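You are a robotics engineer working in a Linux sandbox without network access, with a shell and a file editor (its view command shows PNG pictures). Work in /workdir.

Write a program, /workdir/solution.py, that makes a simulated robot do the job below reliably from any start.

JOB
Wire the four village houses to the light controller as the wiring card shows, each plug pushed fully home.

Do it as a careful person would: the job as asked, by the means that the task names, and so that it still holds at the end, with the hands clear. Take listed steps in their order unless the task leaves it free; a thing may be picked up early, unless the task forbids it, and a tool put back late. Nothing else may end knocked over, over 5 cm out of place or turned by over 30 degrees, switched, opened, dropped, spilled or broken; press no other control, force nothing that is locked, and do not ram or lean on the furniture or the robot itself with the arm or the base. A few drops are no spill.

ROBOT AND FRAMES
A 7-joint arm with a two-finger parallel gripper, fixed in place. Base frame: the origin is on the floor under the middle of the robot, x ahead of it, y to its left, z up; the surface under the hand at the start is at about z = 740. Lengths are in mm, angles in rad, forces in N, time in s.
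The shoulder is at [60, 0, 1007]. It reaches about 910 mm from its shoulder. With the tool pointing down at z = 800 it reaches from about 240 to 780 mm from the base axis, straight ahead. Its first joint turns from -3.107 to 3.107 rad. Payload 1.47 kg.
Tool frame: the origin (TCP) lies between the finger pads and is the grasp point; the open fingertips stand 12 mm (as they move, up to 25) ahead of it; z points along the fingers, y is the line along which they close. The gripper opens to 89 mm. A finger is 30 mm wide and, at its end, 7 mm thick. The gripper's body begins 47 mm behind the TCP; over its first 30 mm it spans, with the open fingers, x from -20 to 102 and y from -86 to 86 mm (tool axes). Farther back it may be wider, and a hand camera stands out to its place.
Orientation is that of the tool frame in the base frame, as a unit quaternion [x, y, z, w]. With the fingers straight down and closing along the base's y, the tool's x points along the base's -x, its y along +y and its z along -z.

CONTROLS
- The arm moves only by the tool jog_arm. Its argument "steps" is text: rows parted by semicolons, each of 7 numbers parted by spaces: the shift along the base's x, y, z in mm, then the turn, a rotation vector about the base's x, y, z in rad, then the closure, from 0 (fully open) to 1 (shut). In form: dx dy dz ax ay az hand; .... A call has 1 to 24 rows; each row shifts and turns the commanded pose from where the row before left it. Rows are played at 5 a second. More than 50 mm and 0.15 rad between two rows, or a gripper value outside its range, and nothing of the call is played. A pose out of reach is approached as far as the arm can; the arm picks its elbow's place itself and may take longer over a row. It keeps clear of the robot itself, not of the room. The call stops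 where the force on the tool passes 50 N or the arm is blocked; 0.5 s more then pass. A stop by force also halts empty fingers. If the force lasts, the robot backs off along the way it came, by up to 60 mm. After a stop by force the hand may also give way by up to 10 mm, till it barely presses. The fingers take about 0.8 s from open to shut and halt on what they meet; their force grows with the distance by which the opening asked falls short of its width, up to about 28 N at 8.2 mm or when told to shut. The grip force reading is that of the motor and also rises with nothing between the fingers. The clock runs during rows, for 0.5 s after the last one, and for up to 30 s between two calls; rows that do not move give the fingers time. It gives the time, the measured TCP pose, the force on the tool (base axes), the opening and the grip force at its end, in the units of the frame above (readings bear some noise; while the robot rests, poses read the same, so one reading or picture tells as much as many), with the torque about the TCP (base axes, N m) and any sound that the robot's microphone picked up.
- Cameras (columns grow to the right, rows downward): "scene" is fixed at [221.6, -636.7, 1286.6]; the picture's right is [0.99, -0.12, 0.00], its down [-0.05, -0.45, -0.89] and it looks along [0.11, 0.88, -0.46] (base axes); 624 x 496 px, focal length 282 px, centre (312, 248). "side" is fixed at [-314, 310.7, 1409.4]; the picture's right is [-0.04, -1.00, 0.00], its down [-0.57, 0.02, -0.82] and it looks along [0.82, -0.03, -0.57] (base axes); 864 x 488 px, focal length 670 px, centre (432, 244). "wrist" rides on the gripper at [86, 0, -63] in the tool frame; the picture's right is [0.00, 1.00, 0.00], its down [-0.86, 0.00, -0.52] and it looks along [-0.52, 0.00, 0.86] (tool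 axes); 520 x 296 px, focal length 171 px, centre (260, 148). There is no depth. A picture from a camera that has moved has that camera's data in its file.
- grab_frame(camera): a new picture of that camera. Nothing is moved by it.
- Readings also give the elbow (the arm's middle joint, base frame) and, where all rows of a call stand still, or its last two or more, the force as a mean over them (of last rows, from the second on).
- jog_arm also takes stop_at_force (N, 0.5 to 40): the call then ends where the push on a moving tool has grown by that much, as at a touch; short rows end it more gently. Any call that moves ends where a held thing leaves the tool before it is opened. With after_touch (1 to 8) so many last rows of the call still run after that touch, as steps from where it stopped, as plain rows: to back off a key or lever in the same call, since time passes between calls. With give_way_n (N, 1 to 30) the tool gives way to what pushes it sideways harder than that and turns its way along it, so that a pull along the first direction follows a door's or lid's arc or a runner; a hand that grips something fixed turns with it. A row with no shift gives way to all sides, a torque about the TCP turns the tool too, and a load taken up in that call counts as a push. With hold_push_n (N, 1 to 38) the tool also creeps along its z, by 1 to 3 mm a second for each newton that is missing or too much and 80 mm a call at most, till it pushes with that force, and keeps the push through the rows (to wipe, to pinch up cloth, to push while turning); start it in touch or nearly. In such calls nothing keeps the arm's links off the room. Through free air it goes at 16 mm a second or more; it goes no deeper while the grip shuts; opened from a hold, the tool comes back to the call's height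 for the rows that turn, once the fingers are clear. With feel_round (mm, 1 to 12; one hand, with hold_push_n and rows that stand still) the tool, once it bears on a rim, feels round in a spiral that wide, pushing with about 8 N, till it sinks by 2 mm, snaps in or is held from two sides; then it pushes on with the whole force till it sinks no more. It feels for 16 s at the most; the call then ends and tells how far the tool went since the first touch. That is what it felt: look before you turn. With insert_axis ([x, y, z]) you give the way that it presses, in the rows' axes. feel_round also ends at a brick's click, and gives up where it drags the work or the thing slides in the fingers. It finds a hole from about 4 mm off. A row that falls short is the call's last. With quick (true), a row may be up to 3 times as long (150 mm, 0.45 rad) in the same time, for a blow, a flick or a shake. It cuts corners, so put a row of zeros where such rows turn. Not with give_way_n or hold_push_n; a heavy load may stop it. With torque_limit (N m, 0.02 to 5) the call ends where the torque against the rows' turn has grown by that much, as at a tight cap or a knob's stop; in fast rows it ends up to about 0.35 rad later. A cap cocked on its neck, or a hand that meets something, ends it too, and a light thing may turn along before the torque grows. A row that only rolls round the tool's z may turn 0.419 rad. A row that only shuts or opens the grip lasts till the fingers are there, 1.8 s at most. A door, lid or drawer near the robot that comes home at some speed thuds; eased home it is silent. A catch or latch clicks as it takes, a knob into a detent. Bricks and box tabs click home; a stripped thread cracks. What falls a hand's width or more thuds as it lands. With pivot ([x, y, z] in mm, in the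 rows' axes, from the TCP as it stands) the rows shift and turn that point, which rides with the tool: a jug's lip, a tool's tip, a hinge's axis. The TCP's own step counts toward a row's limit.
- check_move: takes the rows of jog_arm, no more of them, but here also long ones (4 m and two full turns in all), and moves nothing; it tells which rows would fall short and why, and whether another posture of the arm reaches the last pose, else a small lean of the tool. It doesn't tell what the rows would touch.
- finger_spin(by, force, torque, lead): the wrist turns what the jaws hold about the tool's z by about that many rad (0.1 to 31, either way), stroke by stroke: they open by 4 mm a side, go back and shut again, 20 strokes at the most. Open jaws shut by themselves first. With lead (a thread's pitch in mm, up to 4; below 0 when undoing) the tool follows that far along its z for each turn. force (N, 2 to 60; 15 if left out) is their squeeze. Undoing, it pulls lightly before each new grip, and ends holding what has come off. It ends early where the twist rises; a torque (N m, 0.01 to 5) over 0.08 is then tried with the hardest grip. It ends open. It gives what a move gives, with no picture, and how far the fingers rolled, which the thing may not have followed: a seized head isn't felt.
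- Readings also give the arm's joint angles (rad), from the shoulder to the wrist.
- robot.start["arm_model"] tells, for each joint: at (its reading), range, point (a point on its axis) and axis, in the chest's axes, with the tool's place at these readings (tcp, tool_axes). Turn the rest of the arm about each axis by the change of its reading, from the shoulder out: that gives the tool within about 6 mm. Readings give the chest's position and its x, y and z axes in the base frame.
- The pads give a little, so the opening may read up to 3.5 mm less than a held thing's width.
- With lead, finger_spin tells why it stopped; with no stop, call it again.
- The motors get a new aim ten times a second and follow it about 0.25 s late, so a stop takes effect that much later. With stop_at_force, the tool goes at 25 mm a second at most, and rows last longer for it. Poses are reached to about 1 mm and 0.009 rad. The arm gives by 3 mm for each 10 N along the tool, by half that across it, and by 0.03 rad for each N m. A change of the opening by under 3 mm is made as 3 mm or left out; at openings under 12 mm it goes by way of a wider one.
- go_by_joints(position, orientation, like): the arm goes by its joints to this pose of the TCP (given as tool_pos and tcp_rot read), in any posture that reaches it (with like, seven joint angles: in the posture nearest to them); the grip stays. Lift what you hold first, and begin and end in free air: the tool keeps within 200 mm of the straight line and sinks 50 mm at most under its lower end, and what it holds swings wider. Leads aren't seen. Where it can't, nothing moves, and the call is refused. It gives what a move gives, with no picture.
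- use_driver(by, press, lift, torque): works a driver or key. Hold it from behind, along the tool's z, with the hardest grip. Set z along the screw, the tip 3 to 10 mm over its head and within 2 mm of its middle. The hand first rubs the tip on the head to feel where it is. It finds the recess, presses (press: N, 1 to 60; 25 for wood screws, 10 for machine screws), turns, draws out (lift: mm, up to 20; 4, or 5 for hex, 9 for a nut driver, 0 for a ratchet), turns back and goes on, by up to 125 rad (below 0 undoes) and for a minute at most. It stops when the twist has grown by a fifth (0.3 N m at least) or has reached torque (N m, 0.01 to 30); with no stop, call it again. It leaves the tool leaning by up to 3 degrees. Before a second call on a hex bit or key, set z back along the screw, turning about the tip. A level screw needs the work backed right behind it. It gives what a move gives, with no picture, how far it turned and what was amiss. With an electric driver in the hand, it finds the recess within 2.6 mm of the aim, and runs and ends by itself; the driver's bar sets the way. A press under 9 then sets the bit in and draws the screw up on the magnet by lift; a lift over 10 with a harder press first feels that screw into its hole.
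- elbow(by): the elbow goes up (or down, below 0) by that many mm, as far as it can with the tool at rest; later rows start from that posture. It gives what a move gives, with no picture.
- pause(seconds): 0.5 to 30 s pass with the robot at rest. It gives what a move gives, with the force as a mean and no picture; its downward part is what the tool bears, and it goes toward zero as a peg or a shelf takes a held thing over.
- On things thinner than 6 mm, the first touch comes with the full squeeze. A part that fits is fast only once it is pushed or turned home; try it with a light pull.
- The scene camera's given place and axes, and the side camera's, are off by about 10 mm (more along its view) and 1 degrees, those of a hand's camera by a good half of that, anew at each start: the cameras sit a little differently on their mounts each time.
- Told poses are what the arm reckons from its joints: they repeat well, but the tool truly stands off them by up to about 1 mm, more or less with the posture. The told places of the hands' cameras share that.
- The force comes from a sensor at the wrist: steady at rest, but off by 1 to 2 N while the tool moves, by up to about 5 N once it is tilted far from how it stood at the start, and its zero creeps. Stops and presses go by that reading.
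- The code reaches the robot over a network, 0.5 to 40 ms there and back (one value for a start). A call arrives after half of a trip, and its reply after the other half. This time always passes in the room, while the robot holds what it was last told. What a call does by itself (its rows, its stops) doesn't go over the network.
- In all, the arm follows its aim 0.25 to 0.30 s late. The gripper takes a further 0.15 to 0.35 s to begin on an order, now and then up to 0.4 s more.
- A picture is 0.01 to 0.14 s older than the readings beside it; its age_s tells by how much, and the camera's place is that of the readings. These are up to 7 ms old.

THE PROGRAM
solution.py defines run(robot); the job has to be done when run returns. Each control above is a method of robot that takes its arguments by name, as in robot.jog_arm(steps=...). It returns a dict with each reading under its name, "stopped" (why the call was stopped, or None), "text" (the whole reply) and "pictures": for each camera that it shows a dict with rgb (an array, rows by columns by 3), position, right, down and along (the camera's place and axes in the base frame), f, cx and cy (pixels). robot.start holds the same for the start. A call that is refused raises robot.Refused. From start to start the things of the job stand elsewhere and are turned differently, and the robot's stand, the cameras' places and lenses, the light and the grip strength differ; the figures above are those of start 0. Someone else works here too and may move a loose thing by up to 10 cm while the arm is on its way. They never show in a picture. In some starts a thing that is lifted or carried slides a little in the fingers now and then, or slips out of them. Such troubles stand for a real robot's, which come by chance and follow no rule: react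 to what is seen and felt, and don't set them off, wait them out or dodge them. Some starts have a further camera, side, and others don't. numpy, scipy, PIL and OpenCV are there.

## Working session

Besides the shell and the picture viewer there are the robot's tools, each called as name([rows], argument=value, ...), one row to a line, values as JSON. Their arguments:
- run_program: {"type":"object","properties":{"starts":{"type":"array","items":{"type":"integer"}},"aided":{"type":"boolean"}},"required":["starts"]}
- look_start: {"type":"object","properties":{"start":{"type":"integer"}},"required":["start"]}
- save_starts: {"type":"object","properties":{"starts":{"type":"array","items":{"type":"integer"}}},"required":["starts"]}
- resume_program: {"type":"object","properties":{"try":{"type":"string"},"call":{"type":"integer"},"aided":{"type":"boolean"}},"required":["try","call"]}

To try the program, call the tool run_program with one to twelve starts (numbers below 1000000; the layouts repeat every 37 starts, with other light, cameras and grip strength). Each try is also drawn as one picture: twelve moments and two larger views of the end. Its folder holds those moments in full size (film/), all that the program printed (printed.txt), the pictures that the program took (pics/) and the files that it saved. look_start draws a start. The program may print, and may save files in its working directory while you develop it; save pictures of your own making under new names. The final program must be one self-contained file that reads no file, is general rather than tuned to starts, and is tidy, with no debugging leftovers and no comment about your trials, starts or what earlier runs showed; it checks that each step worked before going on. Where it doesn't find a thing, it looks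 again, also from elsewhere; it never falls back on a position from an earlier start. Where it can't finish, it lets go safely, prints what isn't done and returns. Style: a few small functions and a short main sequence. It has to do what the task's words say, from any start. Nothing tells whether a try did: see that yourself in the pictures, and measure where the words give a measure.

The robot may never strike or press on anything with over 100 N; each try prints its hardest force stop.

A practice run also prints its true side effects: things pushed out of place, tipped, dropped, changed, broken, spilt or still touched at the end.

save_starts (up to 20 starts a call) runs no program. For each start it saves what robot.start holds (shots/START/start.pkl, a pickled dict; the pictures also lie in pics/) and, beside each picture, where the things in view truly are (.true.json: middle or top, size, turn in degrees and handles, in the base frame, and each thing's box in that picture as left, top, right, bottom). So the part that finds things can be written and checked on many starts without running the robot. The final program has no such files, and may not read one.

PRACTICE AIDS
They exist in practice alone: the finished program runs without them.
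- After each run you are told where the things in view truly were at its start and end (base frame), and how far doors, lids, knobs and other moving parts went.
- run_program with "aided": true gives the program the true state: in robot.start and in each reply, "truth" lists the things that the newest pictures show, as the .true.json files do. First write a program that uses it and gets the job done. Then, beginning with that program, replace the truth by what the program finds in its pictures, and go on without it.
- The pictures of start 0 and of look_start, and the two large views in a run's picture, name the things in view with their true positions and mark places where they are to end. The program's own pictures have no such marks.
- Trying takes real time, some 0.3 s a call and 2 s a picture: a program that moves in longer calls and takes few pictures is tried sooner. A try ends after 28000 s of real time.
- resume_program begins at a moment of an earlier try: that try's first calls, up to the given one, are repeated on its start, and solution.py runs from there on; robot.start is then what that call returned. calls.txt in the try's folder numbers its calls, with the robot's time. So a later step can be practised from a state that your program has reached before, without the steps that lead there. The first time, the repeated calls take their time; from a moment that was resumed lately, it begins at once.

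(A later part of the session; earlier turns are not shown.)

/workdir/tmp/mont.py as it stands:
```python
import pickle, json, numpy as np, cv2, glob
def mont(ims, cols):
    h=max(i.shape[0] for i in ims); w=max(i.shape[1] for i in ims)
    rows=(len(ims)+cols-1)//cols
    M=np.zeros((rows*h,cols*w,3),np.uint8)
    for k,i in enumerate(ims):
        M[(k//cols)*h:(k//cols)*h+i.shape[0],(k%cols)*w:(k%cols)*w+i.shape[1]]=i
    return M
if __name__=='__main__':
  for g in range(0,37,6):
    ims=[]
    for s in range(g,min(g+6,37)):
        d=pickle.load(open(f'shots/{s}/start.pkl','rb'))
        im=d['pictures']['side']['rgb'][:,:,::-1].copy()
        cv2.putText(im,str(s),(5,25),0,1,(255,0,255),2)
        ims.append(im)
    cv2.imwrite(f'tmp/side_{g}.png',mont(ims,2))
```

```bash
cd /workdir; cat dev/p5_work.py
```

```text
# ---------------------------------------------------------------- room for the hand

def hand_hull():
    """Points on the slightly open hand, in the tool's axes."""
    def block(xs, ys, zs):
        return lattice(*(np.linspace(a, b, int(abs(b - a) / 12) + 2) for a, b in (xs, ys, zs)))

    gap = PLUG_OPENING / 2
    links = [block((-10, 10), (0, gap + 25.5 + 0.7 * (back - 27)), (-back, -back)) for back in range(18, 50, 2)]
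    half = np.concatenate(links + [
        block((-16, 16), (gap, gap + 7), (TIPS_Z, 14)), block((-16, 16), (gap, gap + 13), (14, -15)),
        block((-22, 22), (0, 52), (-47, -47)), block((-30, 30), (0, 52), (-90, -90)),
        block((-37, 37), (0, 45), (-150, -200)), block((-58, -30), (0, 25), (-85, -85)),
        block((22, 116), (0, 45), (-62, -62))])
    return np.unique(np.r_[half, half * [1, -1, 1]], axis=0)


HAND = hand_hull()


def hand_fits(arm, p, heading, home):
    """Whether the hand can come down to p without touching the row or the plugs in its sockets."""
    if not arm.reaches(np.r_[p[:2], LANE_H], attitude(heading, LEAN)):
        return False
    points = p + HAND @ attitude(heading, LEAN).T
    boxes = ROW_BOXES + [((u - 7, -45, 0), (u + 7, 0, 48)) for u in home]
    return not any(((points > np.subtract(low, 2.5)) & (points < np.add(high, 2.5))).all(1).any() for low, high in boxes)


def roll_at(arm, u):
    """The least roll about the pin that brings a socket well within reach."""
    rolls = np.copysign(np.arange(0, 0.41, 0.05), arm.shoulder[0] - u)
    return next((roll for roll in rolls if arm.reaches([u, 0, LANE_H], attitude(np.pi / 2, LEAN, roll))), rolls[-1])


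def grip_place(plug, roll=0.0):
    return plug.p + attitude(plug.heading, 0, roll) @ [GRIP_BACK, 0, PLUG_H - GRIP_H]


def can_take(arm, plan, plug, home, crowding):
    tips = (plug.p - (GRIP_BACK - 3) * unit(plug.heading))[:2]
    return (plan.crowding(np.array([[*tips, plug.heading]]), 36, 10)[0] < crowding
            and hand_fits(arm, grip_place(plug), plug.heading, home))


# ---------------------------------------------------------------- gripping and letting go

def hover(arm, p, heading, roll=0.0, later=None):
    arm.opening = PLUG_OPENING
    if not arm.travel(np.r_[p[:2], LANE_H], heading, LEAN, roll, later):
        raise Stuck("the hand did not get there")
    arm.grip(PLUG_OPENING)


def pinch(arm, p, heading, roll=0.0, depth=0.0):
    """Brings the open fingers down astride something, feeling for what may lie under them, and shuts them."""
    arm.settle(p + 14 * arm.up, heading, LEAN, roll)
    arm.line(arm.target - (14 + depth) * arm.up, step=2.5, stop_at_force=4)
    if arm.p[2] > max(p[2], arm.lowest) + 2:
        raise Stuck("something lies under the fingers")
    arm.grip(0)
    LOG("gripped", arm.width, arm.p - p, arm.force, arm.reply["grasp_force"])


def release(arm):
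    """Opens the fingers and lifts them straight up, so that cables slide off; one that holds is given slack."""
    arm.grip(PLUG_OPENING)
    for _ in range(4):
        arm.line(arm.target + max(170 - arm.target[2], 0) * arm.up, stop_at_force=TUG)
        if not arm.reply["stopped"]:
            return
        LOG("HOOKED", arm.p, arm.force)
        arm.line(arm.target + 25 * unit(angle_of(arm.force)), stop_at_force=TUG)


def lay_down(arm):
    """Puts whatever is held on the table, clear of the row, and lets go."""
    if arm.opening == 0 and arm.width > 1.5 and arm.p[2] > GRIP_H + 10:
        if arm.target[1] > LANE_N + 1:
            arm.line([arm.target[0], LANE_N, arm.target[2]], roll=0.0, stop_at_force=TUG)
        arm.line(np.r_[arm.target[:2], GRIP_H + 4], step=4, stop_at_force=4)
    release(arm)
    arm.wary = True


# ---------------------------------------------------------------- plugging in

def pin_in_hand(arm, plug):
    """The tip of a just gripped plug's pin in the tool's axes."""
    return (plug.p + PIN * unit(plug.heading) - arm.p) @ arm.rot


def take(arm, eye, plug, u, home):
    """Looks at a plug again from near by and grips it. Returns where its pin is in the hand."""
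    hover(arm, grip_place(plug), plug.heading, later=(u * U - 30 * N, np.pi / 2))
    plan = Plan(eye, [eye.look()], int(plug.p[0]) - 80, int(plug.p[0]) + 80)
    near = [other for other in plan.plugs(plug.colour, slope=0.7) if other.score > 0.55
            and np.linalg.norm(other.p - plug.p) < 12 and abs(wrap(other.heading - plug.heading)) < 0.4]
    LOG("close", plan, near)
    if not near or not hand_fits(arm, grip_place(near[0]), near[0].heading, home):
        raise Stuck("the plug is not where it was")
    pinch(arm, grip_place(near[0]), near[0].heading)
    if not 11.5 < arm.width < 14.5:
        raise Stuck("the fingers did not close on the plug alone")
    return pin_in_hand(arm, near[0])


def carry(arm, u, attempt):
    """Takes the held plug to the lane in front of a socket; where the wrist can turn either way round,
    attempts take turns. If the lead snags, it goes back for slack."""
    arm.move(np.r_[arm.target[:2], LANE_H], stop_at_force=TUG)
    if arm.target[1] > LANE_N:
        arm.move(lane(arm.target), stop_at_force=TUG)
    start, heading, ways = arm.target, arm.heading, arm.headings(u * U - 30 * N, np.pi / 2)
    LOG("turn by", ways[attempt % len(ways)] - arm.heading)
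    if not arm.line([u, LANE_N, LANE_H], ways[attempt % len(ways)], stop_at_force=TUG):
        arm.line(start, arm.headings(start, heading)[0], stop_at_force=TUG)
        raise Stuck("the plug could not be carried to its socket")
    if arm.width < 11:
        raise Stuck("the plug has slipped out of the fingers")


def nudge(arm, rest, shift, lean=None):
    """Moves the held plug a little while giving way to the sides. Returns how hard it is pushed ahead then."""
    arm.move(arm.target + shift + (0.3 * (arm.force - rest) * [1, 0, 1]).clip(-1.5, 1.5), lean=lean, step=4)
    LOG("  push", arm.p[1], arm.force - rest, arm.angles()[1], "SNAP" * ("snap" in arm.reply["text"]))
    return (rest - arm.force)[1]


def fingers_at_row(arm):
    return (arm.p + arm.rot @ FINGER_FRONT)[1] > -2.2


def snap_in(arm, rest, pin):
    """Pushes the held plug ahead till it snaps in. One that jams may lie nose-down in the fingers, so the hand
    is tipped back about the pin before it pushes harder. Returns "in", "missed" or "jammed"."""
    touch, leans = None, [LEAN + 0.07 * steps for steps in (1, 2, 3, 4, 0)]
    force = nudge(arm, rest, 8 * N)
    while "snap" not in arm.reply["text"]:
        lever = arm.rot @ pin
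        depth = (arm.p + lever)[1]
        if touch is None and force > 2.5:
            touch = depth
        if force > 16 and depth < min(touch + 1.2, 1.5):
            return "missed"
        if force > 32 or fingers_at_row(arm):
            return "jammed"
        if force > 22 and leans:
            lean = leans.pop(0)
            force = nudge(arm, rest, lever - turn(arm.rot[:, 1] * (arm.angles()[1] - lean)) @ lever, lean)
        else:
            force = nudge(arm, rest, 3 * N)
    return "in"


def press_home(arm, rest):
    """Pushes the held plug on till it goes no deeper, takes the load off it and lets go."""
    while not fingers_at_row(arm):
        depth = arm.p[1]
        force = nudge(arm, rest, 2 * N)
        if force > 25 or force > 19 and arm.p[1] < depth + 0.5:
            break
    arm.move(arm.p, step=6)
    release(arm)


def insert(arm, u, pin):
    """Feels for the socket with the pin, pushes the plug home and lets go of it."""
    roll = roll_at(arm, u)
    front = np.array([u, -10, SOCKET_H]) - attitude(np.pi / 2, LEAN, roll) @ pin
    arm.move(front - 25 * N + 8 * UP, roll=roll, stop_at_force=TUG)
    LOG("inhand", "-", arm.width, arm.reply["joint angles"])
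    for aside, up in ((0, 0), (0, 3), (0, -3), (0, 6), (3, 1), (-3, 1)):
        arm.settle(front + aside * U + up * UP, np.pi / 2, LEAN, roll)
        rest = arm.force
        outcome = snap_in(arm, rest, pin)
        LOG("outcome", outcome, aside, up)
        if outcome == "in":
            return press_home(arm, rest)
        arm.move(arm.p, step=6)
        arm.line(np.r_[arm.target[0], front[1], arm.target[2]], step=6)
        if outcome == "jammed":
            break
    raise Stuck("the plug did not go into its socket")


def reseat(arm, colour, u, n, home, afresh):
    """Grips the plug that sits in a socket with its middle at n, and presses it home. Afresh, it is first
    drawn out, so that it is heard to snap in."""
    roll, plug = roll_at(arm, u), Plug(colour, np.array([u, n, SOCKET_H]), np.pi / 2, 1)
    hover(arm, grip_place(plug, roll), plug.heading, roll)
    rest = arm.force
    pinch(arm, grip_place(plug, roll), plug.heading, roll)
    home.pop(u, None)
    if arm.width < 11:
        raise Stuck("there is no plug in the socket")
    if afresh:
        pin = pin_in_hand(arm, plug)
        arm.move(arm.target - 20 * N, step=2)
        insert(arm, u, pin)
    else:
        press_home(arm, rest)
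    home[u] = colour


def seen_seats(arm, eye, wiring):
    """Looks down on all sockets. For each, with its lead's colour, the n of its plug's middle, or None."""
    arm.opening, views = FULL_OPENING, []
    for u in sorted((-220, 0, 220), reverse=bool(arm.p[0] > 0)):
        arm.travel(np.array([u, -100, LANE_H + 15]), -np.pi / 2, -0.45)
        views.append(eye.look())
        arm.unwind()
    plan = Plan(eye, views, -330, 330, SOCKET_H)
    LOG("seatplan", plan, [])
    return {(u, colour): plan.seat(colour, u) for colour, sockets in wiring.items() for u in sockets}


def check_sockets(arm, eye, wiring, home):
    """Brings home up to date and seats any plug afresh that leaves a doubt. Once all are in, each is pressed again,
    since work on the other leads may have drawn it out a little."""
    seats = seen_seats(arm, eye, wiring)
    usual, last = np.median([SEATED] + [n for n in seats.values() if n is not None]), len(home) == len(SOCKETS)
    LOG("seats", sorted(seats.items()))
    for (u, colour), n in sorted(seats.items(), reverse=bool(arm.p[0] > 0)):
        short = 0 if n is None else np.clip(usual - n, 0, 8)
        doubt = (u in home) != (n is not None) or last and short > 2
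        LOG("TEST" if doubt else "PRESS" * last, u, n)
        try:
            if doubt or last:
                reseat(arm, colour, u, SEATED - 1 - short, home, afresh=doubt)
        except Stuck as why:
            print(f"{colour} lead: {why}")
            LOG("STUCK", colour, why, arm.p, arm.force, arm.width, arm.reply["t"])
            lay_down(arm)


# ---------------------------------------------------------------- pulling a plug into the open

def loose_plugs(plan, colour, home):
    """What may be plugs of a colour, without those in their sockets."""
    return [plug for plug in plan.plugs(colour)
            if not any(home[u] == colour and abs(plug.p[0] - u) < 25 and plug.p[1] > -32 for u in home)]


def track_from_end(plan, colour, plug, tethers, dice):
    """A lead's track from a loose end, or None. It is followed from the plug, and from the socket of its other
    end, and the fuller track is taken. With neither to go by, it is taken up at a thick spot."""
    tracks = [plan.follow(colour, np.array([u, -8]), -np.pi / 2)[::-1] for u in tethers]
    if plug:
        tracks.append(plan.follow(colour, plug.p, plug.heading + np.pi))
    tracks = tracks or [plan.follow(colour, spot.p) for spot in plan.plugs(colour)]
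    return max(tracks, key=lambda track: len(track) + dice.uniform(0, 30), default=None)


def cable_hold(arm, plan, colour, track, first, home, dice):
    """Where on a track, early but from its place first on, the fingers can best take the cable alone.
    Returns the TCP's place, the heading and the place's number."""
    numbers = np.arange(first, len(track) - 3)
    ahead, behind = track[numbers + 3] - track[numbers], track[numbers] - track[numbers - 3]
    poses = np.c_[track[numbers], angle_of((ahead + behind).T)]
    clutter = plan.crowding(poses, 38, 6) + plan.read(cv2.blur(plan.others(colour) * 1.0, (21, 21)), poses)
    bend = abs(wrap(angle_of(ahead.T) - angle_of(behind.T)))
    costs = TRACK_STEP * numbers + 3000 * clutter + 150 * bend + dice.uniform(0, 40, len(numbers))
    for k in np.argsort(costs):
        hold = np.r_[poses[k, :2], GRIP_H]
        for heading in sorted(poses[k, 2] + [0, np.pi], key=lambda heading: abs(wrap(arm.winding(hold, heading)))):
            if hand_fits(arm, hold - 3 * unit(heading), heading, home):
                return hold - 3 * unit(heading), heading, numbers[k]
    raise Stuck("the cable is nowhere free")


def open_place(plan, track, number, tethers, dice):
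    """Where to pull a place of a track so that the plug at its start, carried or trailing, ends in the open."""
    end, hold = track[0], track[number]
    taken = ((plan.labels == UNSEEN) | (plan.labels < TABLE)).astype(np.uint8)
    cv2.polylines(taken, [np.rint(track[:number + 20] - plan.corner).astype(np.int32)], False, 0, 9)
    room = cv2.distanceTransform(1 - cv2.circle(taken, np.rint(end - plan.corner).astype(int).tolist(), 16, 0, -1), cv2.DIST_L2, 3)
    goals = lattice(np.arange(-340, 341, 20), np.arange(EDGE_N + 55, LANE_N + 1, 15), [0])[:, :2]
    carried, trailing = goals + end - hold, np.tile(end, (len(goals), 1))
    for share in np.linspace(0, 1, 30):
        hand = hold + share * (goals - hold)
        link = np.linalg.norm(trailing - hand, axis=1, keepdims=True)
        trailing = hand + (trailing - hand) * np.minimum(1, TRACK_STEP * number / link)
    way, drawn = np.linalg.norm(goals - hold, axis=1), np.linalg.norm(trailing - end, axis=1)
    worth = dice.uniform(0, 10, len(goals)) + 2 * drawn.clip(0, 50) - 0.04 * way - (way - 220).clip(0)
    for ends in (carried, trailing):
        worth += plan.read(room, ends).clip(0, 45) - 0.5 * (abs(ends[:, 1] + 160) - 70).clip(0)
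    for u in tethers:
        worth -= 3 * (np.linalg.norm(goals - [u, -40], axis=1) - (CABLE - 80 - TRACK_STEP * number)).clip(0)
    return goals[worth.argmax()]


def take_cable(arm, p, heading):
    hover(arm, p, heading)
    pinch(arm, p, heading, depth=4)
    if arm.width < 1.5:
        raise Stuck("the fingers missed the cable")
    arm.move(np.r_[p[:2], 80], stop_at_force=TUG)


def pull_free(arm, plan, colour, plug, home, dice):
    """Takes a lead by its cable and draws a plug that is hemmed in, hidden or hanging over the edge into the open."""
    tethers, overhangs = [u for u in home if home[u] == colour], plan.overhangs(colour)
    track = track_from_end(plan, colour, plug, tethers, dice)
    if plug is None and overhangs and (len(overhangs) % 2 or track is None):
        p, heading, _ = cable_hold(arm, plan, colour, plan.follow(colour, dice.choice(overhangs)), 4, home, dice)
        u = tethers[0] if tethers else p[0]
        LOG("HAUL", colour, overhangs, p, heading)
        take_cable(arm, p, heading)
        arm.line([u, LANE_N, 240], stop_at_force=TUG)
        arm.line([u, -60, 285], stop_at_force=TUG)
        goal = [u - np.copysign(150, u), LANE_N]
    elif track is not None:
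        p, heading, number = cable_hold(arm, plan, colour, track, 12, home, dice)
        goal = open_place(plan, track, number, tethers, dice)
        LOG("PULL", colour, plug is not None, track[0], p, heading, number * TRACK_STEP, goal)
        take_cable(arm, p, heading)
    else:
        raise Stuck("it is not in view")
    arm.move(np.r_[goal, 80], stop_at_force=TUG)
    lay_down(arm)


# ---------------------------------------------------------------- the job

def choose(plan, wiring, home, setbacks):
    """The lead to work on next and its loose plugs in plain view, in the order to take them. A begun lead comes
    first, then one that might slide off the table, then the one nearest to the row, before others cover it."""
    options = []
    for colour, sockets in wiring.items():
        loose = sum(u not in home for u in sockets)
        if loose:
            plugs = [plug for plug in loose_plugs(plan, colour, home) if plug.score > PLUG_SCORE][:loose]
            ns = [plug.p[1] for plug in plugs] or [LANE_N]
            at_edge = min(ns) < EDGE_N + 50
            plugs.sort(key=lambda plug: plug.p[1], reverse=not at_edge)
            options.append(((-(setbacks[colour] // 5), loose == 1, at_edge, max(ns)), colour, plugs))
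    return max(options, key=lambda option: option[0])[1:]


def socket_for(plug, plugs, sockets):
    """The free socket for a plug: the one on its side of the lead, so that the lead does not cross itself."""
    for other in plugs:
        if other is not plug and len(sockets) == 2:
            return sockets[int(np.cross(unit(plug.heading), other.p - plug.p)[2] > 0)]
    return min(sockets, key=lambda u: abs(u - plug.p[0]))


def wire(arm, eye, wiring, home):
    """Works on one plug at a time, with a fresh look before each, until all are seen to be home."""
    setbacks, dice, failed, trouble = dict.fromkeys(COLOURS, 0), np.random.default_rng(0), None, False
    while len(home) < len(SOCKETS) and sum(setbacks.values()) < 60:
        plan = survey(arm, eye, again=trouble)
        colour, plugs = choose(plan, wiring, home, setbacks)
        LOG("plan", plan, [p for c in COLOURS for p in plan.plugs(c) if p.score > PLUG_SCORE], arm.reply["t"])
        ready = [plug for plug in plugs if can_take(arm, plan, plug, home, 0.02 + 0.01 * setbacks[colour])
                 and (failed is None or np.linalg.norm(plug.p - failed.p) > 12)]
        failed, trouble = None, False
        try:
            if ready:
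                u = socket_for(ready[0], plugs, [u for u in wiring[colour] if u not in home])
                LOG("GO", colour, ready[0].p, u)
                pin = take(arm, eye, ready[0], u, home)
                carry(arm, u, setbacks[colour])
                insert(arm, u, pin)
                home[u] = colour
            else:
                pull_free(arm, plan, colour, plugs[-1 - setbacks[colour] % len(plugs)] if plugs else None, home, dice)
        except Stuck as why:
            print(f"{colour} lead: {why}")
            LOG("STUCK", colour, why, arm.p, arm.force, arm.width, arm.reply["t"])
            failed, trouble = ready[0] if ready else None, True
            lay_down(arm)
        before = len(home)
        if trouble or before == len(SOCKETS):
            check_sockets(arm, eye, wiring, home)
        setbacks[colour] += trouble or not ready or len(home) < before


def run(robot):
    arm = Arm(robot)
    eye, home = Eye(arm), {}
    try:
        find_row(arm, eye)
        wire(arm, eye, read_card(arm, eye), home)
    except (Stuck, robot.Refused) as why:
        print(f"Giving up: {why}")
        LOG("GIVEUP", why)
        lay_down(arm)
    arm.feel(np.r_[lane(arm.target)[:2], 250])
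    LOG("plan", survey(arm, eye), [])
    LOG("home", home)
    missing = [name for name, u in SOCKET_NAMES.items() if u not in home]
    print("Not done: no plug is home in " + ", ".join(missing) if missing else "All eight plugs are home.")
```

```bash
cd /workdir; cat dev/p3_eye.py dev/p4_map.py
```

```text
# ---------------------------------------------------------------- the hand camera and the row

View = namedtuple("View", "rgb position axes f centre clear")   # clear: the rows above the fingertips


class Eye:
    """The hand camera. Its mounting error (6 numbers) and the row's pose (3) are fitted together."""

    def __init__(self, arm):
        self.arm, self.fit, self.sightings = arm, np.zeros(9), []
        p, rot = arm.base_pose()
        self.mount = rot.T @ (arm.robot.start["pictures"]["wrist"]["position"] - p)

    def look(self):
        picture = self.arm.robot.grab_frame(camera="wrist")["pictures"]["wrist"]
        p, rot = self.arm.base_pose()
        view = View(picture["rgb"], p + rot @ self.mount, np.c_[picture["right"], picture["down"], picture["along"]],
                    picture["f"], np.array([picture["cx"], picture["cy"]]) - 0.5, 0)
        tip = self.arm.p + self.arm.rot @ [18, 0, TIPS_Z if self.arm.width < 80 else 14]
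        return view._replace(clear=self.project(view, tip)[1] - 3)

    def camera(self, view, fit=None):
        """The camera's place and axes in the row's frame."""
        fit = self.fit if fit is None else fit
        origin, axes = row_frame(fit[6:])
        return (view.position + view.axes @ fit[:3] - origin) @ axes, axes.T @ view.axes @ turn(fit[3:6])

    def project(self, view, points, fit=None):
        position, axes = self.camera(view, fit)
        rays = (points - position) @ axes
        return rays[..., :2] / np.maximum(rays[..., 2:], 1.0) * view.f + view.centre

    def sample(self, view, points):
        """The picture's colours at a grid of points (black outside of it)."""
        pixels = self.project(view, points).astype(np.float32)
        return cv2.remap(view.rgb, pixels, None, cv2.INTER_CUBIC).astype(np.float32)

    def find_socket(self, view, u, window):
        """Where a socket's middle shows on the row's face, or None: a pale ring on the controller, else a hole."""
        ring, cell = u in OUTLETS.values(), 0.5
        half = 11.5 if ring else 7.0
        span = np.arange(-half, half + cell, cell)
        radius = np.hypot(*np.meshgrid(span, span))
        pattern = cv2.GaussianBlur(((radius > 3.3) & (radius < (9.3 if ring else 99))).astype(np.float32), (0, 0), 1.6)
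        span = np.arange(-half - window, half + window + cell, cell)
        points = np.array([u, 0, SOCKET_H]) + span[None, :, None] * U + span[:, None, None] * UP
        pixels = self.project(view, points[[0, 0, -1, -1], [0, -1, 0, -1]])
        size = np.sqrt(cv2.contourArea(cv2.convexHull(pixels.astype(np.float32)))) / (span[-1] - span[0])
        if (pixels < 0).any() or (pixels > 2 * view.centre).any() or size < 0.36:
            return None
        match = cv2.matchTemplate(self.sample(view, points).mean(2), pattern, cv2.TM_CCOEFF_NORMED)
        i, j = np.unravel_index(match.argmax(), match.shape)
        if match[i, j] < (0.85 if ring else 0.75) or min(i, j) == 0 or max(i, j) == len(match) - 1:
            return None
        shift = np.array([j + peak(match[i, j - 1:j + 2]), 0, i + peak(match[i - 1:i + 2, j])]) * cell
        return np.array([u - window, 0, SOCKET_H - window]) + shift

    def calibrate(self, view, window):
        """Adds the sockets that a view shows to the fit. Returns their number."""
        seen = [(u, self.find_socket(view, u, window)) for u in SOCKETS]
        seen = [(u, point) for u, point in seen if point is not None]
        if len(seen) < 3:
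            return 0
        self.sightings.append((view, np.array([[u, 0, SOCKET_H] for u, _ in seen]),
                               self.project(view, np.array([point for _, point in seen]))))

        def misfit(fit):
            errors = [(self.project(v, points, fit) - pixels).ravel() for v, points, pixels in self.sightings]
            return np.concatenate(errors + [fit[:3] / 20, fit[3:6] / 0.04])

        self.fit = least_squares(misfit, self.fit, loss="soft_l1", f_scale=0.4, x_scale=[1] * 3 + [0.003] * 3 + [1, 1, 0.003]).x
        self.arm.origin, self.arm.axes = row_frame(self.fit[6:])
        return len(seen)


def peak(three):
    """Offset of a parabola's top from the middle of three values."""
    return (three[0] - three[2]) / (2 * (three[0] - 2 * three[1] + three[2]) - 1e-9)


def locate(eye, view, looks, poses):
    """The pose (u, n, yaw) of a thing at which its points best meet their masks, and the share that do."""
    looks = [(np.pad(mask, 1), points) for mask, points in looks]

    def score(poses):
        total = 0
        for mask, points in looks:
            pixels = (eye.project(view, placed(points, poses)) + 1.5).astype(int).clip(0, np.array(mask.shape[::-1]) - 1)
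            total = total + mask[pixels[..., 1], pixels[..., 0]].mean(1)
        return total / len(looks)

    scores, dice = score(poses), np.random.default_rng(0)
    for spread in (1.0, 0.5, 0.25):
        best = poses[np.argsort(-scores)[:60]]
        poses = (best[:, None] + dice.normal(size=(60, 60, 3)) * spread * np.array([10, 10, 0.04])).reshape(-1, 3)
        scores = score(poses)
    return poses[np.argsort(-scores)[:30]].mean(0), scores.max()


def gable(u):
    return np.r_[lattice([u - 32, u + 32], [40], [72, 108]), lattice([u - 12, u + 12], [40], [120])]


def row_looks(rgb):
    """Masks of the row's colours in a picture, each with points of the row that have that colour."""
    image = cv2.GaussianBlur(rgb.astype(np.float32), (0, 0), 0.8) + 1
    (r, g, b), value = image.transpose(2, 0, 1), image.max(2)
    tint = 1 - image.min(2) / value
    dark, pale = (value < 85) & (tint < 0.35), (value > 85) & (tint < 0.24)
    table = (tint > 0.24) & (tint < 0.52) & (r > g) & (g > b) & (g > 0.72 * r)
    return [((g < 0.5 * r) & (b < 0.5 * r), gable(HOUSES["red"])), (b > 1.4 * r, gable(HOUSES["blue"])),
            ((b < 0.35 * r) & (g > 0.58 * r), gable(HOUSES["yellow"])),
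            (dark, lattice(range(-92, 93, 46), [0], [10, 56])), (dark, lattice(range(-92, 93, 46), [6, 60], [66])),
            (pale, lattice([-320, -240, -200, -120], [0], [12, 52])), (pale, lattice([120, 200, 240, 320], [0], [12, 52])),
            (table, lattice(range(-300, 301, 120), [-8], [0]))]


def spot_row(eye, view):
    """Sets the row's pose to what best explains a view's colours, in plain, warm or cool light.
    Returns the share that it explains."""
    distance, azimuth, skew = lattice(np.arange(420, 880, 16), angle_of(view.axes[:, 2]) + np.arange(-1.1, 1.1, 0.025),
                                      np.arange(-0.8, 0.81, 0.07)).T
    poses = np.c_[distance * np.cos(azimuth), distance * np.sin(azimuth), azimuth + skew - np.pi / 2]
    eye.fit, eye.sightings = np.zeros(9), []
    fits = [locate(eye, view, row_looks(view.rgb / cast), poses) for cast in ([1, 1, 1], [1.1, 1, 0.92], [0.93, 1, 1.07])]
    eye.fit[6:], share = max(fits, key=lambda fit: fit[1])
    return share


def find_row(arm, eye):
    """Looks round from high up until the row is in view, then measures it and the camera from near by."""
    for heading in (0.7, 0.0, 1.4, -0.6, 2.0):
        arm.origin, arm.axes = row_frame([0, 0, 0])
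        arm.line(np.r_[arm.target[:2], max(arm.target[2], 320)])
        p = 390 * unit(heading + 0.3) + 320 * UP
        arm.line(p, arm.headings(p, heading)[0], 0.15)
        if spot_row(eye, eye.look()) > 0.62 and measure_row(arm, eye):
            return
    raise Stuck("the row of houses was not found")


def measure_row(arm, eye):
    """Finds the sockets from above the row's rough place, then fits row and camera to them. Tells if that worked."""
    arm.origin, arm.axes = row_frame(eye.fit[6:])
    for u, skew in ((-40, -0.3), (60, 0.3)):
        arm.travel(np.array([u, -170, 270]), np.pi / 2 + skew, 0.45)
        view = eye.look()
        if spot_row(eye, view) > 0.62 and eye.calibrate(view, 20):
            break
    else:
        return False
    for u, h, skew in ((0, 150, -0.3), (-130, 110, -0.9), (130, 110, 0.9), (0, 110, 0.3)):
        arm.travel(np.array([u, LANE_N, h]), np.pi / 2 + skew, 0.1)
        arm.rest()
        eye.calibrate(eye.look(), 9)
    return len(eye.sightings) >= 4


# ---------------------------------------------------------------- the wiring card

CARD_LINES = np.array([272.5, 229.5, 186.0, 142.0])   # heights of its four lines
DIGITS = {1: [(-6, 9), (3, 15), (3, -15)],
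          2: [(-7, 9), (-3, 15), (4, 15), (7, 9), (4, 1), (-7, -15), (8, -15)],
          3: [(-7, 10), (-2, 15), (6, 12), (5, 4), (0, 1), (8, -6), (6, -13), (-2, -15), (-7, -10)],
          4: [(5, -15), (5, 15), (1, 15), (-8, -7), (9, -7)]}


def on_card(xs, hs):
    """Points on the card's leaning face, in the card's own frame."""
    points = lattice(xs, [0], np.ravel(hs))
    return points + np.outer(0.47 * (points[:, 2] - 261), N)


def spot_card(eye, view):
    grey = cv2.GaussianBlur(view.rgb.min(2).astype(np.float32), (0, 0), 0.7) + 1
    ink = ((1 - grey / cv2.dilate(grey, np.ones((13, 13)))) / 0.5).clip(0, 1)
    paper = (1 - ink) * (grey > 0.72 * view.rgb.max(2))
    lines = CARD_LINES[:, None]
    looks = [(ink, on_card([155, 163], lines + [-13, -4, 4, 13])), (ink, on_card(range(-48, 121, 24), lines - 9.5)),
             (ink, np.r_[on_card([-188, -166], lines - 6), on_card(range(-140, -70, 20), lines)]),
             (paper, on_card([-203, 137, 180, 200], lines + [-14, 0, 14])),
             (paper, np.r_[on_card([-45, -30, 100, 118], lines + [2, 14]), on_card([-130, -90], lines + [-20, 20])])]
    return locate(eye, view, looks, lattice(np.arange(-220, 221, 8), np.arange(190, 360, 14), np.arange(-0.25, 0.26, 0.06)))


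def hues(tint):
    """How much a printed colour, given as a share of the paper's, looks like each named one."""
    r, g, b = tint
    return {"red": r - max(g, b), "green": g - max(r, b), "blue": b - max(r, g), "yellow": min(r, g) - b,
            "white": tint.min() - 0.85}


def digits(patch):
    """How much a printed sign looks like each digit."""
    def likeness(strokes):
        pattern = np.zeros((44, 32), np.float32)
        cv2.polylines(pattern, [np.array(strokes) + (16, 22)], False, 1.0, 5)
        return cv2.matchTemplate(patch, -cv2.GaussianBlur(pattern, (0, 0), 2), cv2.TM_CCOEFF_NORMED).max()
    return {number: likeness(strokes) for number, strokes in DIGITS.items()}


def read_column(names, likenesses):
    """The order of the names that suits a column's four entries best, or None if another is nearly as good."""
    ranking = sorted((sum(likeness[name] for likeness, name in zip(likenesses, order)), order)
                     for order in permutations(names))
    LOG("margin", ranking[-1][0] - ranking[-2][0], ranking[-1][0])
    return ranking[-1][1] if ranking[-1][0] - ranking[-2][0] > 0.2 else None


def read_columns(eye, view):
    """The card's houses, lead colours and outlets, line by line."""
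    pose, _ = spot_card(eye, view)

    def patch(xs, hs):
        return eye.sample(view, placed(on_card(xs, hs), pose[None]).reshape(len(xs), len(hs), 3).transpose(1, 0, 2))

    def colour(xs, hs):
        return np.median(patch(xs, hs).reshape(-1, 3), 0) + 1

    houses = [colour(range(-187, -166, 4), h + np.arange(-10, 1, 2)) / colour(range(-145, -70, 5), [h + 20])
              for h in CARD_LINES]
    leads = [colour(range(-45, 120, 5), h + np.arange(-11, -7.5)) / colour([-45, -35, 105, 115], [h + 4, h + 12])
             for h in CARD_LINES]
    numbers = [patch(range(138, 181), h + np.arange(-27, 28)).mean(2) for h in CARD_LINES]
    return (read_column(HOUSES, [*map(hues, houses)]), read_column(COLOURS, [*map(hues, leads)]),
            read_column(OUTLETS, [*map(digits, numbers)]))


def read_card(arm, eye):
    """For each lead's colour, the places u of its two sockets."""
    for u, h, lean in ((0, 370, 0.85), (90, 420, 0.8), (-90, 420, 0.8), (0, 330, 0.95), (160, 370, 0.9)):
        arm.travel(np.array([u, LANE_N, h]), np.pi / 2 + 0.25, lean)
        view = eye.look()
        columns = read_columns(eye, view)
        LOG("card", view, columns)
        if all(columns):
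            return {colour: sorted([HOUSES[house], OUTLETS[outlet]]) for house, colour, outlet in zip(*columns)}
    raise Stuck("the wiring card could not be read")


# ---------------------------------------------------------------- finding the leads

Plug = namedtuple("Plug", "colour p heading score")
TABLE, UNSEEN = len(COLOURS), len(COLOURS) + 1
TRACK_STEP = 4
# The leads' colours and the table's own, each divided by the table's, and how far shade may dim them
TINTS = np.array([[0.38, 0.70, 1.55], [1.24, 0.43, 0.50], [1.62, 1.87, 2.33], [0.51, 1.10, 0.79], [1, 1, 1]])
DIMMEST = (0.5, 0.5, 0.66, 0.5, 0.2)


def classify(tints):
    """Which of TINTS each colour is nearest to, with shade allowed for."""
    misses = []
    for tint, dimmest in zip(TINTS, DIMMEST):
        light = (tints @ tint / (tint @ tint)).clip(dimmest, 1.25)
        misses.append(((tints - light[:, None] * tint) ** 2).sum(1))
    return np.argmin(np.transpose(misses) * [1, 1, 1.2, 0.55, 1], 1)


def plug_outline(slope):
    """Points on and round a plug seen at a slope along its axis, and weights: above 0 where its colour shows."""
    points = lattice(np.arange(-36, 37, 1.5), np.arange(-10.5, 11, 1.5), [0])
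    x, y = points[:, 0], abs(points[:, 1])
    bulge = slope * np.sqrt((42 - y ** 2).clip(0))
    half = np.select([x > 13.5 + bulge, x > -12.5 - bulge, x > -23], [-9, 6.5, 3.5], 2.0)
    weights = np.where(y < half, 1.0, -0.5 * (y > half + 1) * (y < half + 4.6))
    weights[(x > 14 + bulge) & (x < 20 + bulge) & (y > 2) & (y < 7)] = -1.0
    weights[(x > 27) & (y < 4)] = -0.7
    return points[weights != 0], weights[weights != 0] / abs(weights).sum()


class Plan:
    """The table from above, in cells of 1 mm: which lead's colour lies where."""

    def __init__(self, eye, views, left=-540, right=540, height=PLUG_H):
        self.corner = np.array([left, EDGE_N + 6])
        u, n = np.meshgrid(np.arange(left, right), np.arange(self.corner[1], 0))
        points = np.stack([u, n, np.full(u.shape, height)], -1)
        self.labels, nearest = np.full(u.shape, UNSEEN), np.full(u.shape, np.inf)
        for view in views:
            pixels = eye.project(view, points)
            seen = (pixels > 1).all(2) & (pixels < [2 * view.centre[0] - 1, view.clear]).all(2)
            distance = np.linalg.norm(points - eye.camera(view)[0], axis=2)
            better = seen & (distance < nearest)
            if better.any():
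                rgb = eye.sample(view, points)
                self.labels[better] = classify(rgb[better] / np.median(rgb[seen], 0))
                nearest[better] = distance[better]
        self.labels[[0, -1]] = self.labels[:, [0, -1]] = UNSEEN

    def read(self, image, places):
        cells = np.rint(places[..., 1::-1] - self.corner[::-1]).astype(int).clip(0, np.array(image.shape) - 1)
        return image[cells[..., 0], cells[..., 1]]

    def places(self, mask):
        return np.argwhere(mask)[:, ::-1] + self.corner

    def lead(self, colour):
        return self.labels == COLOURS.index(colour)

    def others(self, colour):
        return (self.labels < TABLE) & ~self.lead(colour)

    def evidence(self, colour):
        """1 where a lead shows, -1 on the bare table, 0 where it may be hidden."""
        return cv2.GaussianBlur(self.lead(colour) * 1.0 - (self.labels == TABLE), (0, 0), 0.8)

    def plugs(self, colour, slope=0.15):
        """What may be plugs of a colour, whole or half hidden, the clearest first."""
        evidence, (outline, weights), found = self.evidence(colour), plug_outline(slope), []
        thick = self.places(cv2.blur(self.lead(colour) * 1.0, (9, 9)) > 0.7)[::2]
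        poses = np.array([[*place, angle] for place in thick for angle in np.arange(0, 6.28, 0.2)]).reshape(-1, 3)
        scores = self.read(evidence, placed(outline, poses)) @ weights
        while len(found) < 4 and len(poses):
            near = poses[scores.argmax()] + lattice(*[np.arange(-2, 2.1, 0.5)] * 2, np.arange(-0.2, 0.21, 0.025))
            fine = self.read(evidence, placed(outline, near)) @ weights
            pose = near[np.argsort(-fine)[:12]].mean(0)
            found.append(Plug(colour, np.r_[pose[:2], PLUG_H], pose[2], fine.max()))
            ahead, aside = ((poses[:, :2] - pose[:2]) @ turn(UP * pose[2])[:2, :2]).T
            apart = (abs(ahead) > 24) | (abs(aside) > 10)
            poses, scores = poses[apart], scores[apart]
        return found

    def crowding(self, poses, length, near):
        """For each pose, the share of the strips under the two fingers that leads take up."""
        strips = lattice(np.arange(-length / 2, length / 2, 2), np.r_[-near:-21:-2, near:21:2], [0])
        return self.read(self.labels < TABLE, placed(strips, poses)).mean(1)

    def overhangs(self, colour):
        """The places where a lead runs over the table's front edge."""
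        rim = self.lead(colour)[:14].astype(np.uint8)
        _, _, boxes, middles = cv2.connectedComponentsWithStats(cv2.morphologyEx(rim, cv2.MORPH_CLOSE, np.ones((3, 3))))
        return [middle + self.corner for box, middle in zip(boxes[1:], middles[1:]) if box[3] > 9]

    def follow(self, colour, start, heading=None):
        """Places TRACK_STEP apart along a lead from a place on it, going straight on where cables cross."""
        own = cv2.GaussianBlur(self.lead(colour) * 1.0, (0, 0), 1.5)
        others = cv2.dilate(self.others(colour) * 1.0, np.ones((5, 5)))
        gain = np.maximum((3 * own).clip(0, 1.5) - 0.5, 0.45 * others - 0.5) - (self.labels == UNSEEN)
        bends = np.linspace(-0.45, 0.45, 7)
        tracks = lattice(start[:1], start[1:2], np.arange(0, 6.28, 0.15) if heading is None else [heading])[:, None]
        scores, best, top = np.zeros(len(tracks)), tracks[0], 0
        while len(tracks) and tracks.shape[1] * TRACK_STEP < CABLE + 80:
            parents = np.arange(len(tracks)).repeat(len(bends))
            headings = (tracks[:, -1, 2:] + bends).ravel()
            steps = np.c_[tracks[parents, -1, :2] + TRACK_STEP * np.c_[np.cos(headings), np.sin(headings)], headings]
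            retraced = (((tracks[parents, :-3, :2] - steps[:, None, :2]) ** 2).sum(2) < 7 ** 2).any(1)
            scores = (scores[:, None] - 3 * bends ** 2).ravel() + np.minimum(self.read(gain, steps), np.where(retraced, -0.1, 1))
            order = np.argsort(-scores)
            keep = order[np.sort(np.unique(np.rint(steps[order] / [2.5, 2.5, 0.25]), axis=0, return_index=True)[1])][:400]
            keep = keep[scores[keep] > top - 5]
            tracks, scores = np.concatenate([tracks[parents[keep]], steps[keep, None]], 1), scores[keep]
            if len(keep) and scores[0] > top:
                best, top = tracks[0], scores[0]
        return best[:, :2]

    def seat(self, colour, u):
        """How far along n the middle of a plug in front of a socket is, going by its rear end, or None."""
        ns = np.arange(-3, -48, -1)
        rows = self.read(self.lead(colour), lattice(u + np.arange(-14, 15), ns, [0])).reshape(-1, len(ns))
        wide = rows.sum(0) > 9.5
        fits = [(2 * wide[max(k - 16, 0):k].mean() - wide[k:k + 8].mean(), n) for k, n in enumerate(ns) if n < -18]
        return max(fits)[1] + 13 if max(fits)[0] > 1.1 else None


def survey(arm, eye, again=False):
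    """Maps the table from places along the row; a second look is taken from other places."""
    arm.opening = FULL_OPENING
    heading, views, snags = arm.side_heading(), [], []
    places = lattice([-330, -110, 110, 330], [-200], [260]) if again else lattice([-300, -100, 100, 300], [-150], [280])
    for place in places[::-1] if arm.p[0] > 0 else places:
        arm.travel(place - attitude(heading, -0.3) @ eye.mount, heading, -0.3)
        snags.append(arm.reply["stopped"])
        views.append(eye.look())
        arm.unwind()
    arm.wary = any(snags)
    LOG("snags", arm.wary)
    return Plan(eye, views)
```

```bash
cd /workdir; grep -v "^  push\|^snags\|^margin" runs/026_start161/log.txt | cut -c1-200; ls runs/026_start161 | head -60; cat tmp/endpics.py; cat tmp/pl.py
```

```text
card 001_card (('red', 'white', 'yellow', 'blue'), ('white', 'green', 'red', 'blue'), (2, 4, 1, 3))
plan 002_plan b(36,-141,162|0.91) b(27,-186,158|0.88) r(-83,-82,-36|0.91) r(-109,-117,-36|0.89) w(-185,-218,-23|0.88) w(-170,-176,-21|0.88) g(-22,-253,-152|0.92) g(-45,-215,-147|0.91) 41.80
GO red [-109.1 -117.     6.4] 163.00
close 003_close r(-108,-118,-36|0.78)
gripped 12.90 [-0.8 -0.2  0.6] [0.  0.  0.1] 27.80
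turn by -4.08
inhand - 13.20 [0.625, 0.771, -0.44, 1.489, 0.473, 0.873, 2.375]
outcome in 0 0
plan 004_plan b(35,-141,161|0.78) b(38,-191,161|0.66) r(-16,-10,16|0.82) w(-170,-176,-22|0.90) w(-185,-218,-22|0.88) g(-21,-253,-152|0.92) g(-45,-215,-147|0.91) 112.30
PULL red True [ -0.9 -14.8] [-74.9 -43.2  27. ] 0.84 92 [-100. -150.]
gripped 3.30 [-0.   0.   0.1] [-0.3  0.   0. ] 28.10
plan 005_plan b(36,-141,162|0.81) b(26,-186,158|0.76) r(-59,-86,42|0.89) w(-170,-176,-21|0.88) w(-184,-218,-23|0.85) g(-21,-252,-152|0.91) g(-36,-226,-136|0.75) 180.80
GO red [-59.1 -86.4   6.4] -69.00
close 006_close r(-59,-86,42|0.80)
gripped 12.90 [-0.3 -0.5  0.5] [-0.1  0.1  0. ] 27.50
turn by -5.44
inhand - 13.20 [1.072, 0.548, -0.45, 1.866, 0.38, 0.682, 2.759]
outcome in 0 0
plan 007_plan b(36,-140,161|0.92) b(26,-186,157|0.89) w(-186,-217,-23|0.91) w(-169,-176,-22|0.87) g(-22,-253,-152|0.91) g(-36,-226,-134|0.91) 245.10
PULL blue True [  26.4 -185.7] [ 115.  -219.3   27. ] 2.75 92 [ 200. -255.]
gripped 3.30 [-0.6 -0.6  0. ] [ 0.1 -0.1 -0.1] 27.60
plan 008_plan b(37,-141,160|0.90) b(111,-218,146|0.92) w(-185,-218,-23|0.89) w(-170,-176,-21|0.90) g(-22,-253,-152|0.92) g(-36,-227,-134|0.93) 306.30
GO blue [ 111.4 -217.5    6.4] 23.00
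close 009_close b(111,-217,146|0.89)
gripped 12.90 [-0.2  0.7  0.6] [-0.  -0.1  0.3] 27.70
turn by 5.31
inhand - 12.90 [-0.213, 0.784, 0.874, 1.738, -0.742, 0.859, -2.969]
outcome in 0 0
plan 010_plan b(-16,-145,-164|0.92) w(-184,-218,-23|0.87) w(-169,-177,-21|0.87) g(-21,-253,-152|0.93) g(-36,-227,-137|0.92) 365.30
GO blue [ -16.  -145.2    6.4] 278.00
close 011_close b(-17,-146,-163|0.90)
gripped 12.90 [-0.7  0.9  0.1] [-0.  -0.1  0. ] 27.80
turn by -1.87
inhand - 12.90 [0.394, 0.869, -0.274, 1.325, 0.096, 0.733, 2.515]
outcome in 0 0
plan 012_plan w(-186,-218,-23|0.88) w(-170,-176,-21|0.86) g(-22,-253,-151|0.92) g(-36,-227,-134|0.92) 431.30
GO white [-170.  -176.4    6.4] -278.00
close 013_close w(-166,-177,-21|0.89)
gripped 12.90 [0.9 0.6 0.8] [ 0.1 -0.1 -0.1] 27.50
turn by 1.93
inhand - 12.90 [0.431, 0.674, 0.698, 1.775, -0.63, 0.799, -2.501]
outcome in 0 0
plan 014_plan w(-186,-218,-17|0.81) g(-20,-253,-151|0.91) g(-36,-227,-136|0.90) 490.60
GO white [-185.9 -218.     6.4] -23.00
close 015_close w(-184,-218,-15|0.90)
gripped 12.90 [0.3 0.4 0.8] [ 0.1 -0.3 -0.2] 27.90
turn by 1.84
inhand - 12.90 [-0.063, 0.682, 0.747, 1.801, -0.607, 0.778, -2.96]
outcome jammed 0 0
STUCK white the plug did not go into its socket [-23.2 -40.9  63.9] [ 0.1 -0.2 -0.2] 12.90 535.90
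seatplan 016_seatplan []
seats [((-278.0, 'white'), np.int64(-13)), ((-163.0, 'green'), None), ((-69.0, 'red'), np.int64(-14)), ((-23.0, 'white'), None), ((23.0, 'blue'), np.int64(-14)), ((69.0, 'green'), None), ((163.0, 'red
 278.00 -13
 163.00 -14
 69.00 None
 23.00 -14
 -23.00 None
 -69.00 -14
 -163.00 None
 -278.00 -13
plan 017_plan w(-20,-125,54|0.87) g(-21,-252,-152|0.90) g(-36,-226,-135|0.93) 630.90
GO white [ -20.  -125.2    6.4] -23.00
close 018_close w(-21,-126,55|0.87)
gripped 12.90 [0.6 0.3 0.3] [-0.  -0.3 -0.1] 28.10
turn by -5.67
inhand - 12.90 [0.71, 0.531, -0.143, 1.833, 0.155, 0.668, 2.822]
outcome in 0 0
plan 019_plan g(-22,-253,-151|0.92) g(-36,-227,-135|0.90) 688.90
GO green [ -36.2 -226.6    6.4] 69.00
close 020_close g(-37,-227,-137|0.88)
gripped 12.90 [ 0.3 -0.   0.3] [ 0.4 -0.4  0. ] 28.10
turn by -2.31
inhand - 13.20 [0.595, 0.609, -0.188, 1.703, 0.216, 0.735, 2.644]
outcome in 0 0
plan 021_plan g(-22,-252,-152|0.91) 741.50
GO green [ -21.5 -252.5    6.4] -163.00
close 022_close g(-23,-254,-151|0.90)
gripped 12.90 [-0.1 -0.3  0. ] [ 0.3 -0.6  0.2] 28.10
turn by -2.07
inhand - 13.20 [1.203, 0.529, -0.405, 1.887, 0.314, 0.661, 2.972]
outcome in 0 0
seatplan 023_seatplan []
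seats [((-278.0, 'white'), np.int64(-12)), ((-163.0, 'green'), np.int64(-14)), ((-69.0, 'red'), np.int64(-14)), ((-23.0, 'white'), np.int64(-17)), ((23.0, 'blue'), np.int64(-15)), ((69.0, 'green'), np
PRESS 278.00 -12
gripped 12.90 [ 0.3 -0.1 -0.1] [ 1.8 -0.6  0.4] 28.00
PRESS 163.00 -15
gripped 13.20 [ 0.5 -0.7  0.2] [ 1.3 -0.4  0.2] 27.80
PRESS 69.00 -15
gripped 12.90 [0.6 0.1 0. ] [ 0.4 -0.6 -0.1] 27.70
PRESS 23.00 -15
gripped 12.90 [ 0.6 -0.7  0.3] [ 0.3 -0.8 -0.1] 27.90
TEST -23.00 -17
gripped 13.50 [0.3 0.1 0.2] [ 0.1 -1.2 -0.2] 27.30
inhand - 13.50 [1.356, 0.78, -0.923, 1.778, 0.838, 0.885, 2.421]
outcome in 0 0
PRESS -69.00 -14
gripped 13.20 [ 0.3 -0.6  0.8] [ 2.  -1.2  0.3] 28.20
HOOKED [-67.3 -25.   84.7] [ 0.6 -0.6 -0.3]
PRESS -163.00 -14
gripped 13.20 [ 0.3 -0.7  0.1] [ 1.6 -1.1 -0.1] 28.10
PRESS -278.00 -12
gripped 12.90 [ 0.4 -0.4  0.2] [ 2.7 -1.1 -0.2] 27.60
plan 024_plan []
home {278.0: 'blue', 163.0: 'red', 69.0: 'green', 23.0: 'blue', -23.0: 'white', -69.0: 'red', -163.0: 'green', -278.0: 'white'}
001_card.png
002_plan.pkl
002_plan.png
003_close.pkl
003_close.png
004_plan.pkl
004_plan.png
005_plan.pkl
005_plan.png
006_close.pkl
006_close.png
007_plan.pkl
007_plan.png
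008_plan.pkl
008_plan.png
009_close.pkl
009_close.png
010_plan.pkl
010_plan.png
011_close.pkl
011_close.png
012_plan.pkl
012_plan.png
013_close.pkl
013_close.png
014_plan.pkl
014_plan.png
015_close.pkl
015_close.png
016_seatplan.pkl
016_seatplan.png
017_plan.pkl
017_plan.png
018_close.pkl
018_close.png
019_plan.pkl
019_plan.png
020_close.pkl
020_close.png
021_plan.pkl
021_plan.png
022_close.pkl
022_close.png
023_seatplan.pkl
023_seatplan.png
024_plan.pkl
024_plan.png
calls.pkl
calls.txt
film
film.png
log.txt
pics
printed.txt
solution.py
import sys,glob,cv2,numpy as np
def pics(d):
    fs=sorted(glob.glob(d+'/pics/*_wrist.png'),key=lambda f:int(f.split('/')[-1].split('_')[0]))[1:]
    g=[(int(l.split()[0]),float(l.split()[1])) for l in open(d+'/calls.txt') if 'grab_frame' in l]
    return dict(zip([k for k,_ in g],fs))
if __name__=='__main__':
    ims=[]
    for a in sys.argv[1:]:
        d,k=a.split(':'); P=pics('runs/'+d); k=int(k)
        f=P[k] if k>0 else list(P.values())[k]
        im=cv2.resize(cv2.imread(f),None,fx=1.5,fy=1.5,interpolation=cv2.INTER_CUBIC); cv2.putText(im,a,(5,15),0,0.5,(0,255,255)); ims.append(im)
    if len(ims)%2: ims.append(ims[0]*0)
    cv2.imwrite('tmp/a.png',np.vstack([np.hstack(ims[i:i+2]) for i in range(0,len(ims),2)]))
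import cv2,glob,sys; sys.path.insert(0,'tmp')
from mont import mont
ims=[]
for a in sys.argv[1:]:
    r,ks=a.split(':')
    for k in map(int,ks.split(',')):
        f=[f for f in sorted(glob.glob(f'runs/{r}/*_plan.png')) if int(f.split('/')[-1][:3])>=k][0]
        im=cv2.imread(f)[:,190:890]; im=cv2.resize(im,None,fx=.72,fy=.72,interpolation=cv2.INTER_AREA); cv2.putText(im,r[9:]+':'+f.split('/')[-1][:3],(3,210),0,.5,(255,0,255),1); ims.append(cv2.copyMakeBorder(im,0,3,0,3,cv2.BORDER_CONSTANT))
cv2.imwrite('tmp/a.png',mont(ims,3))
```

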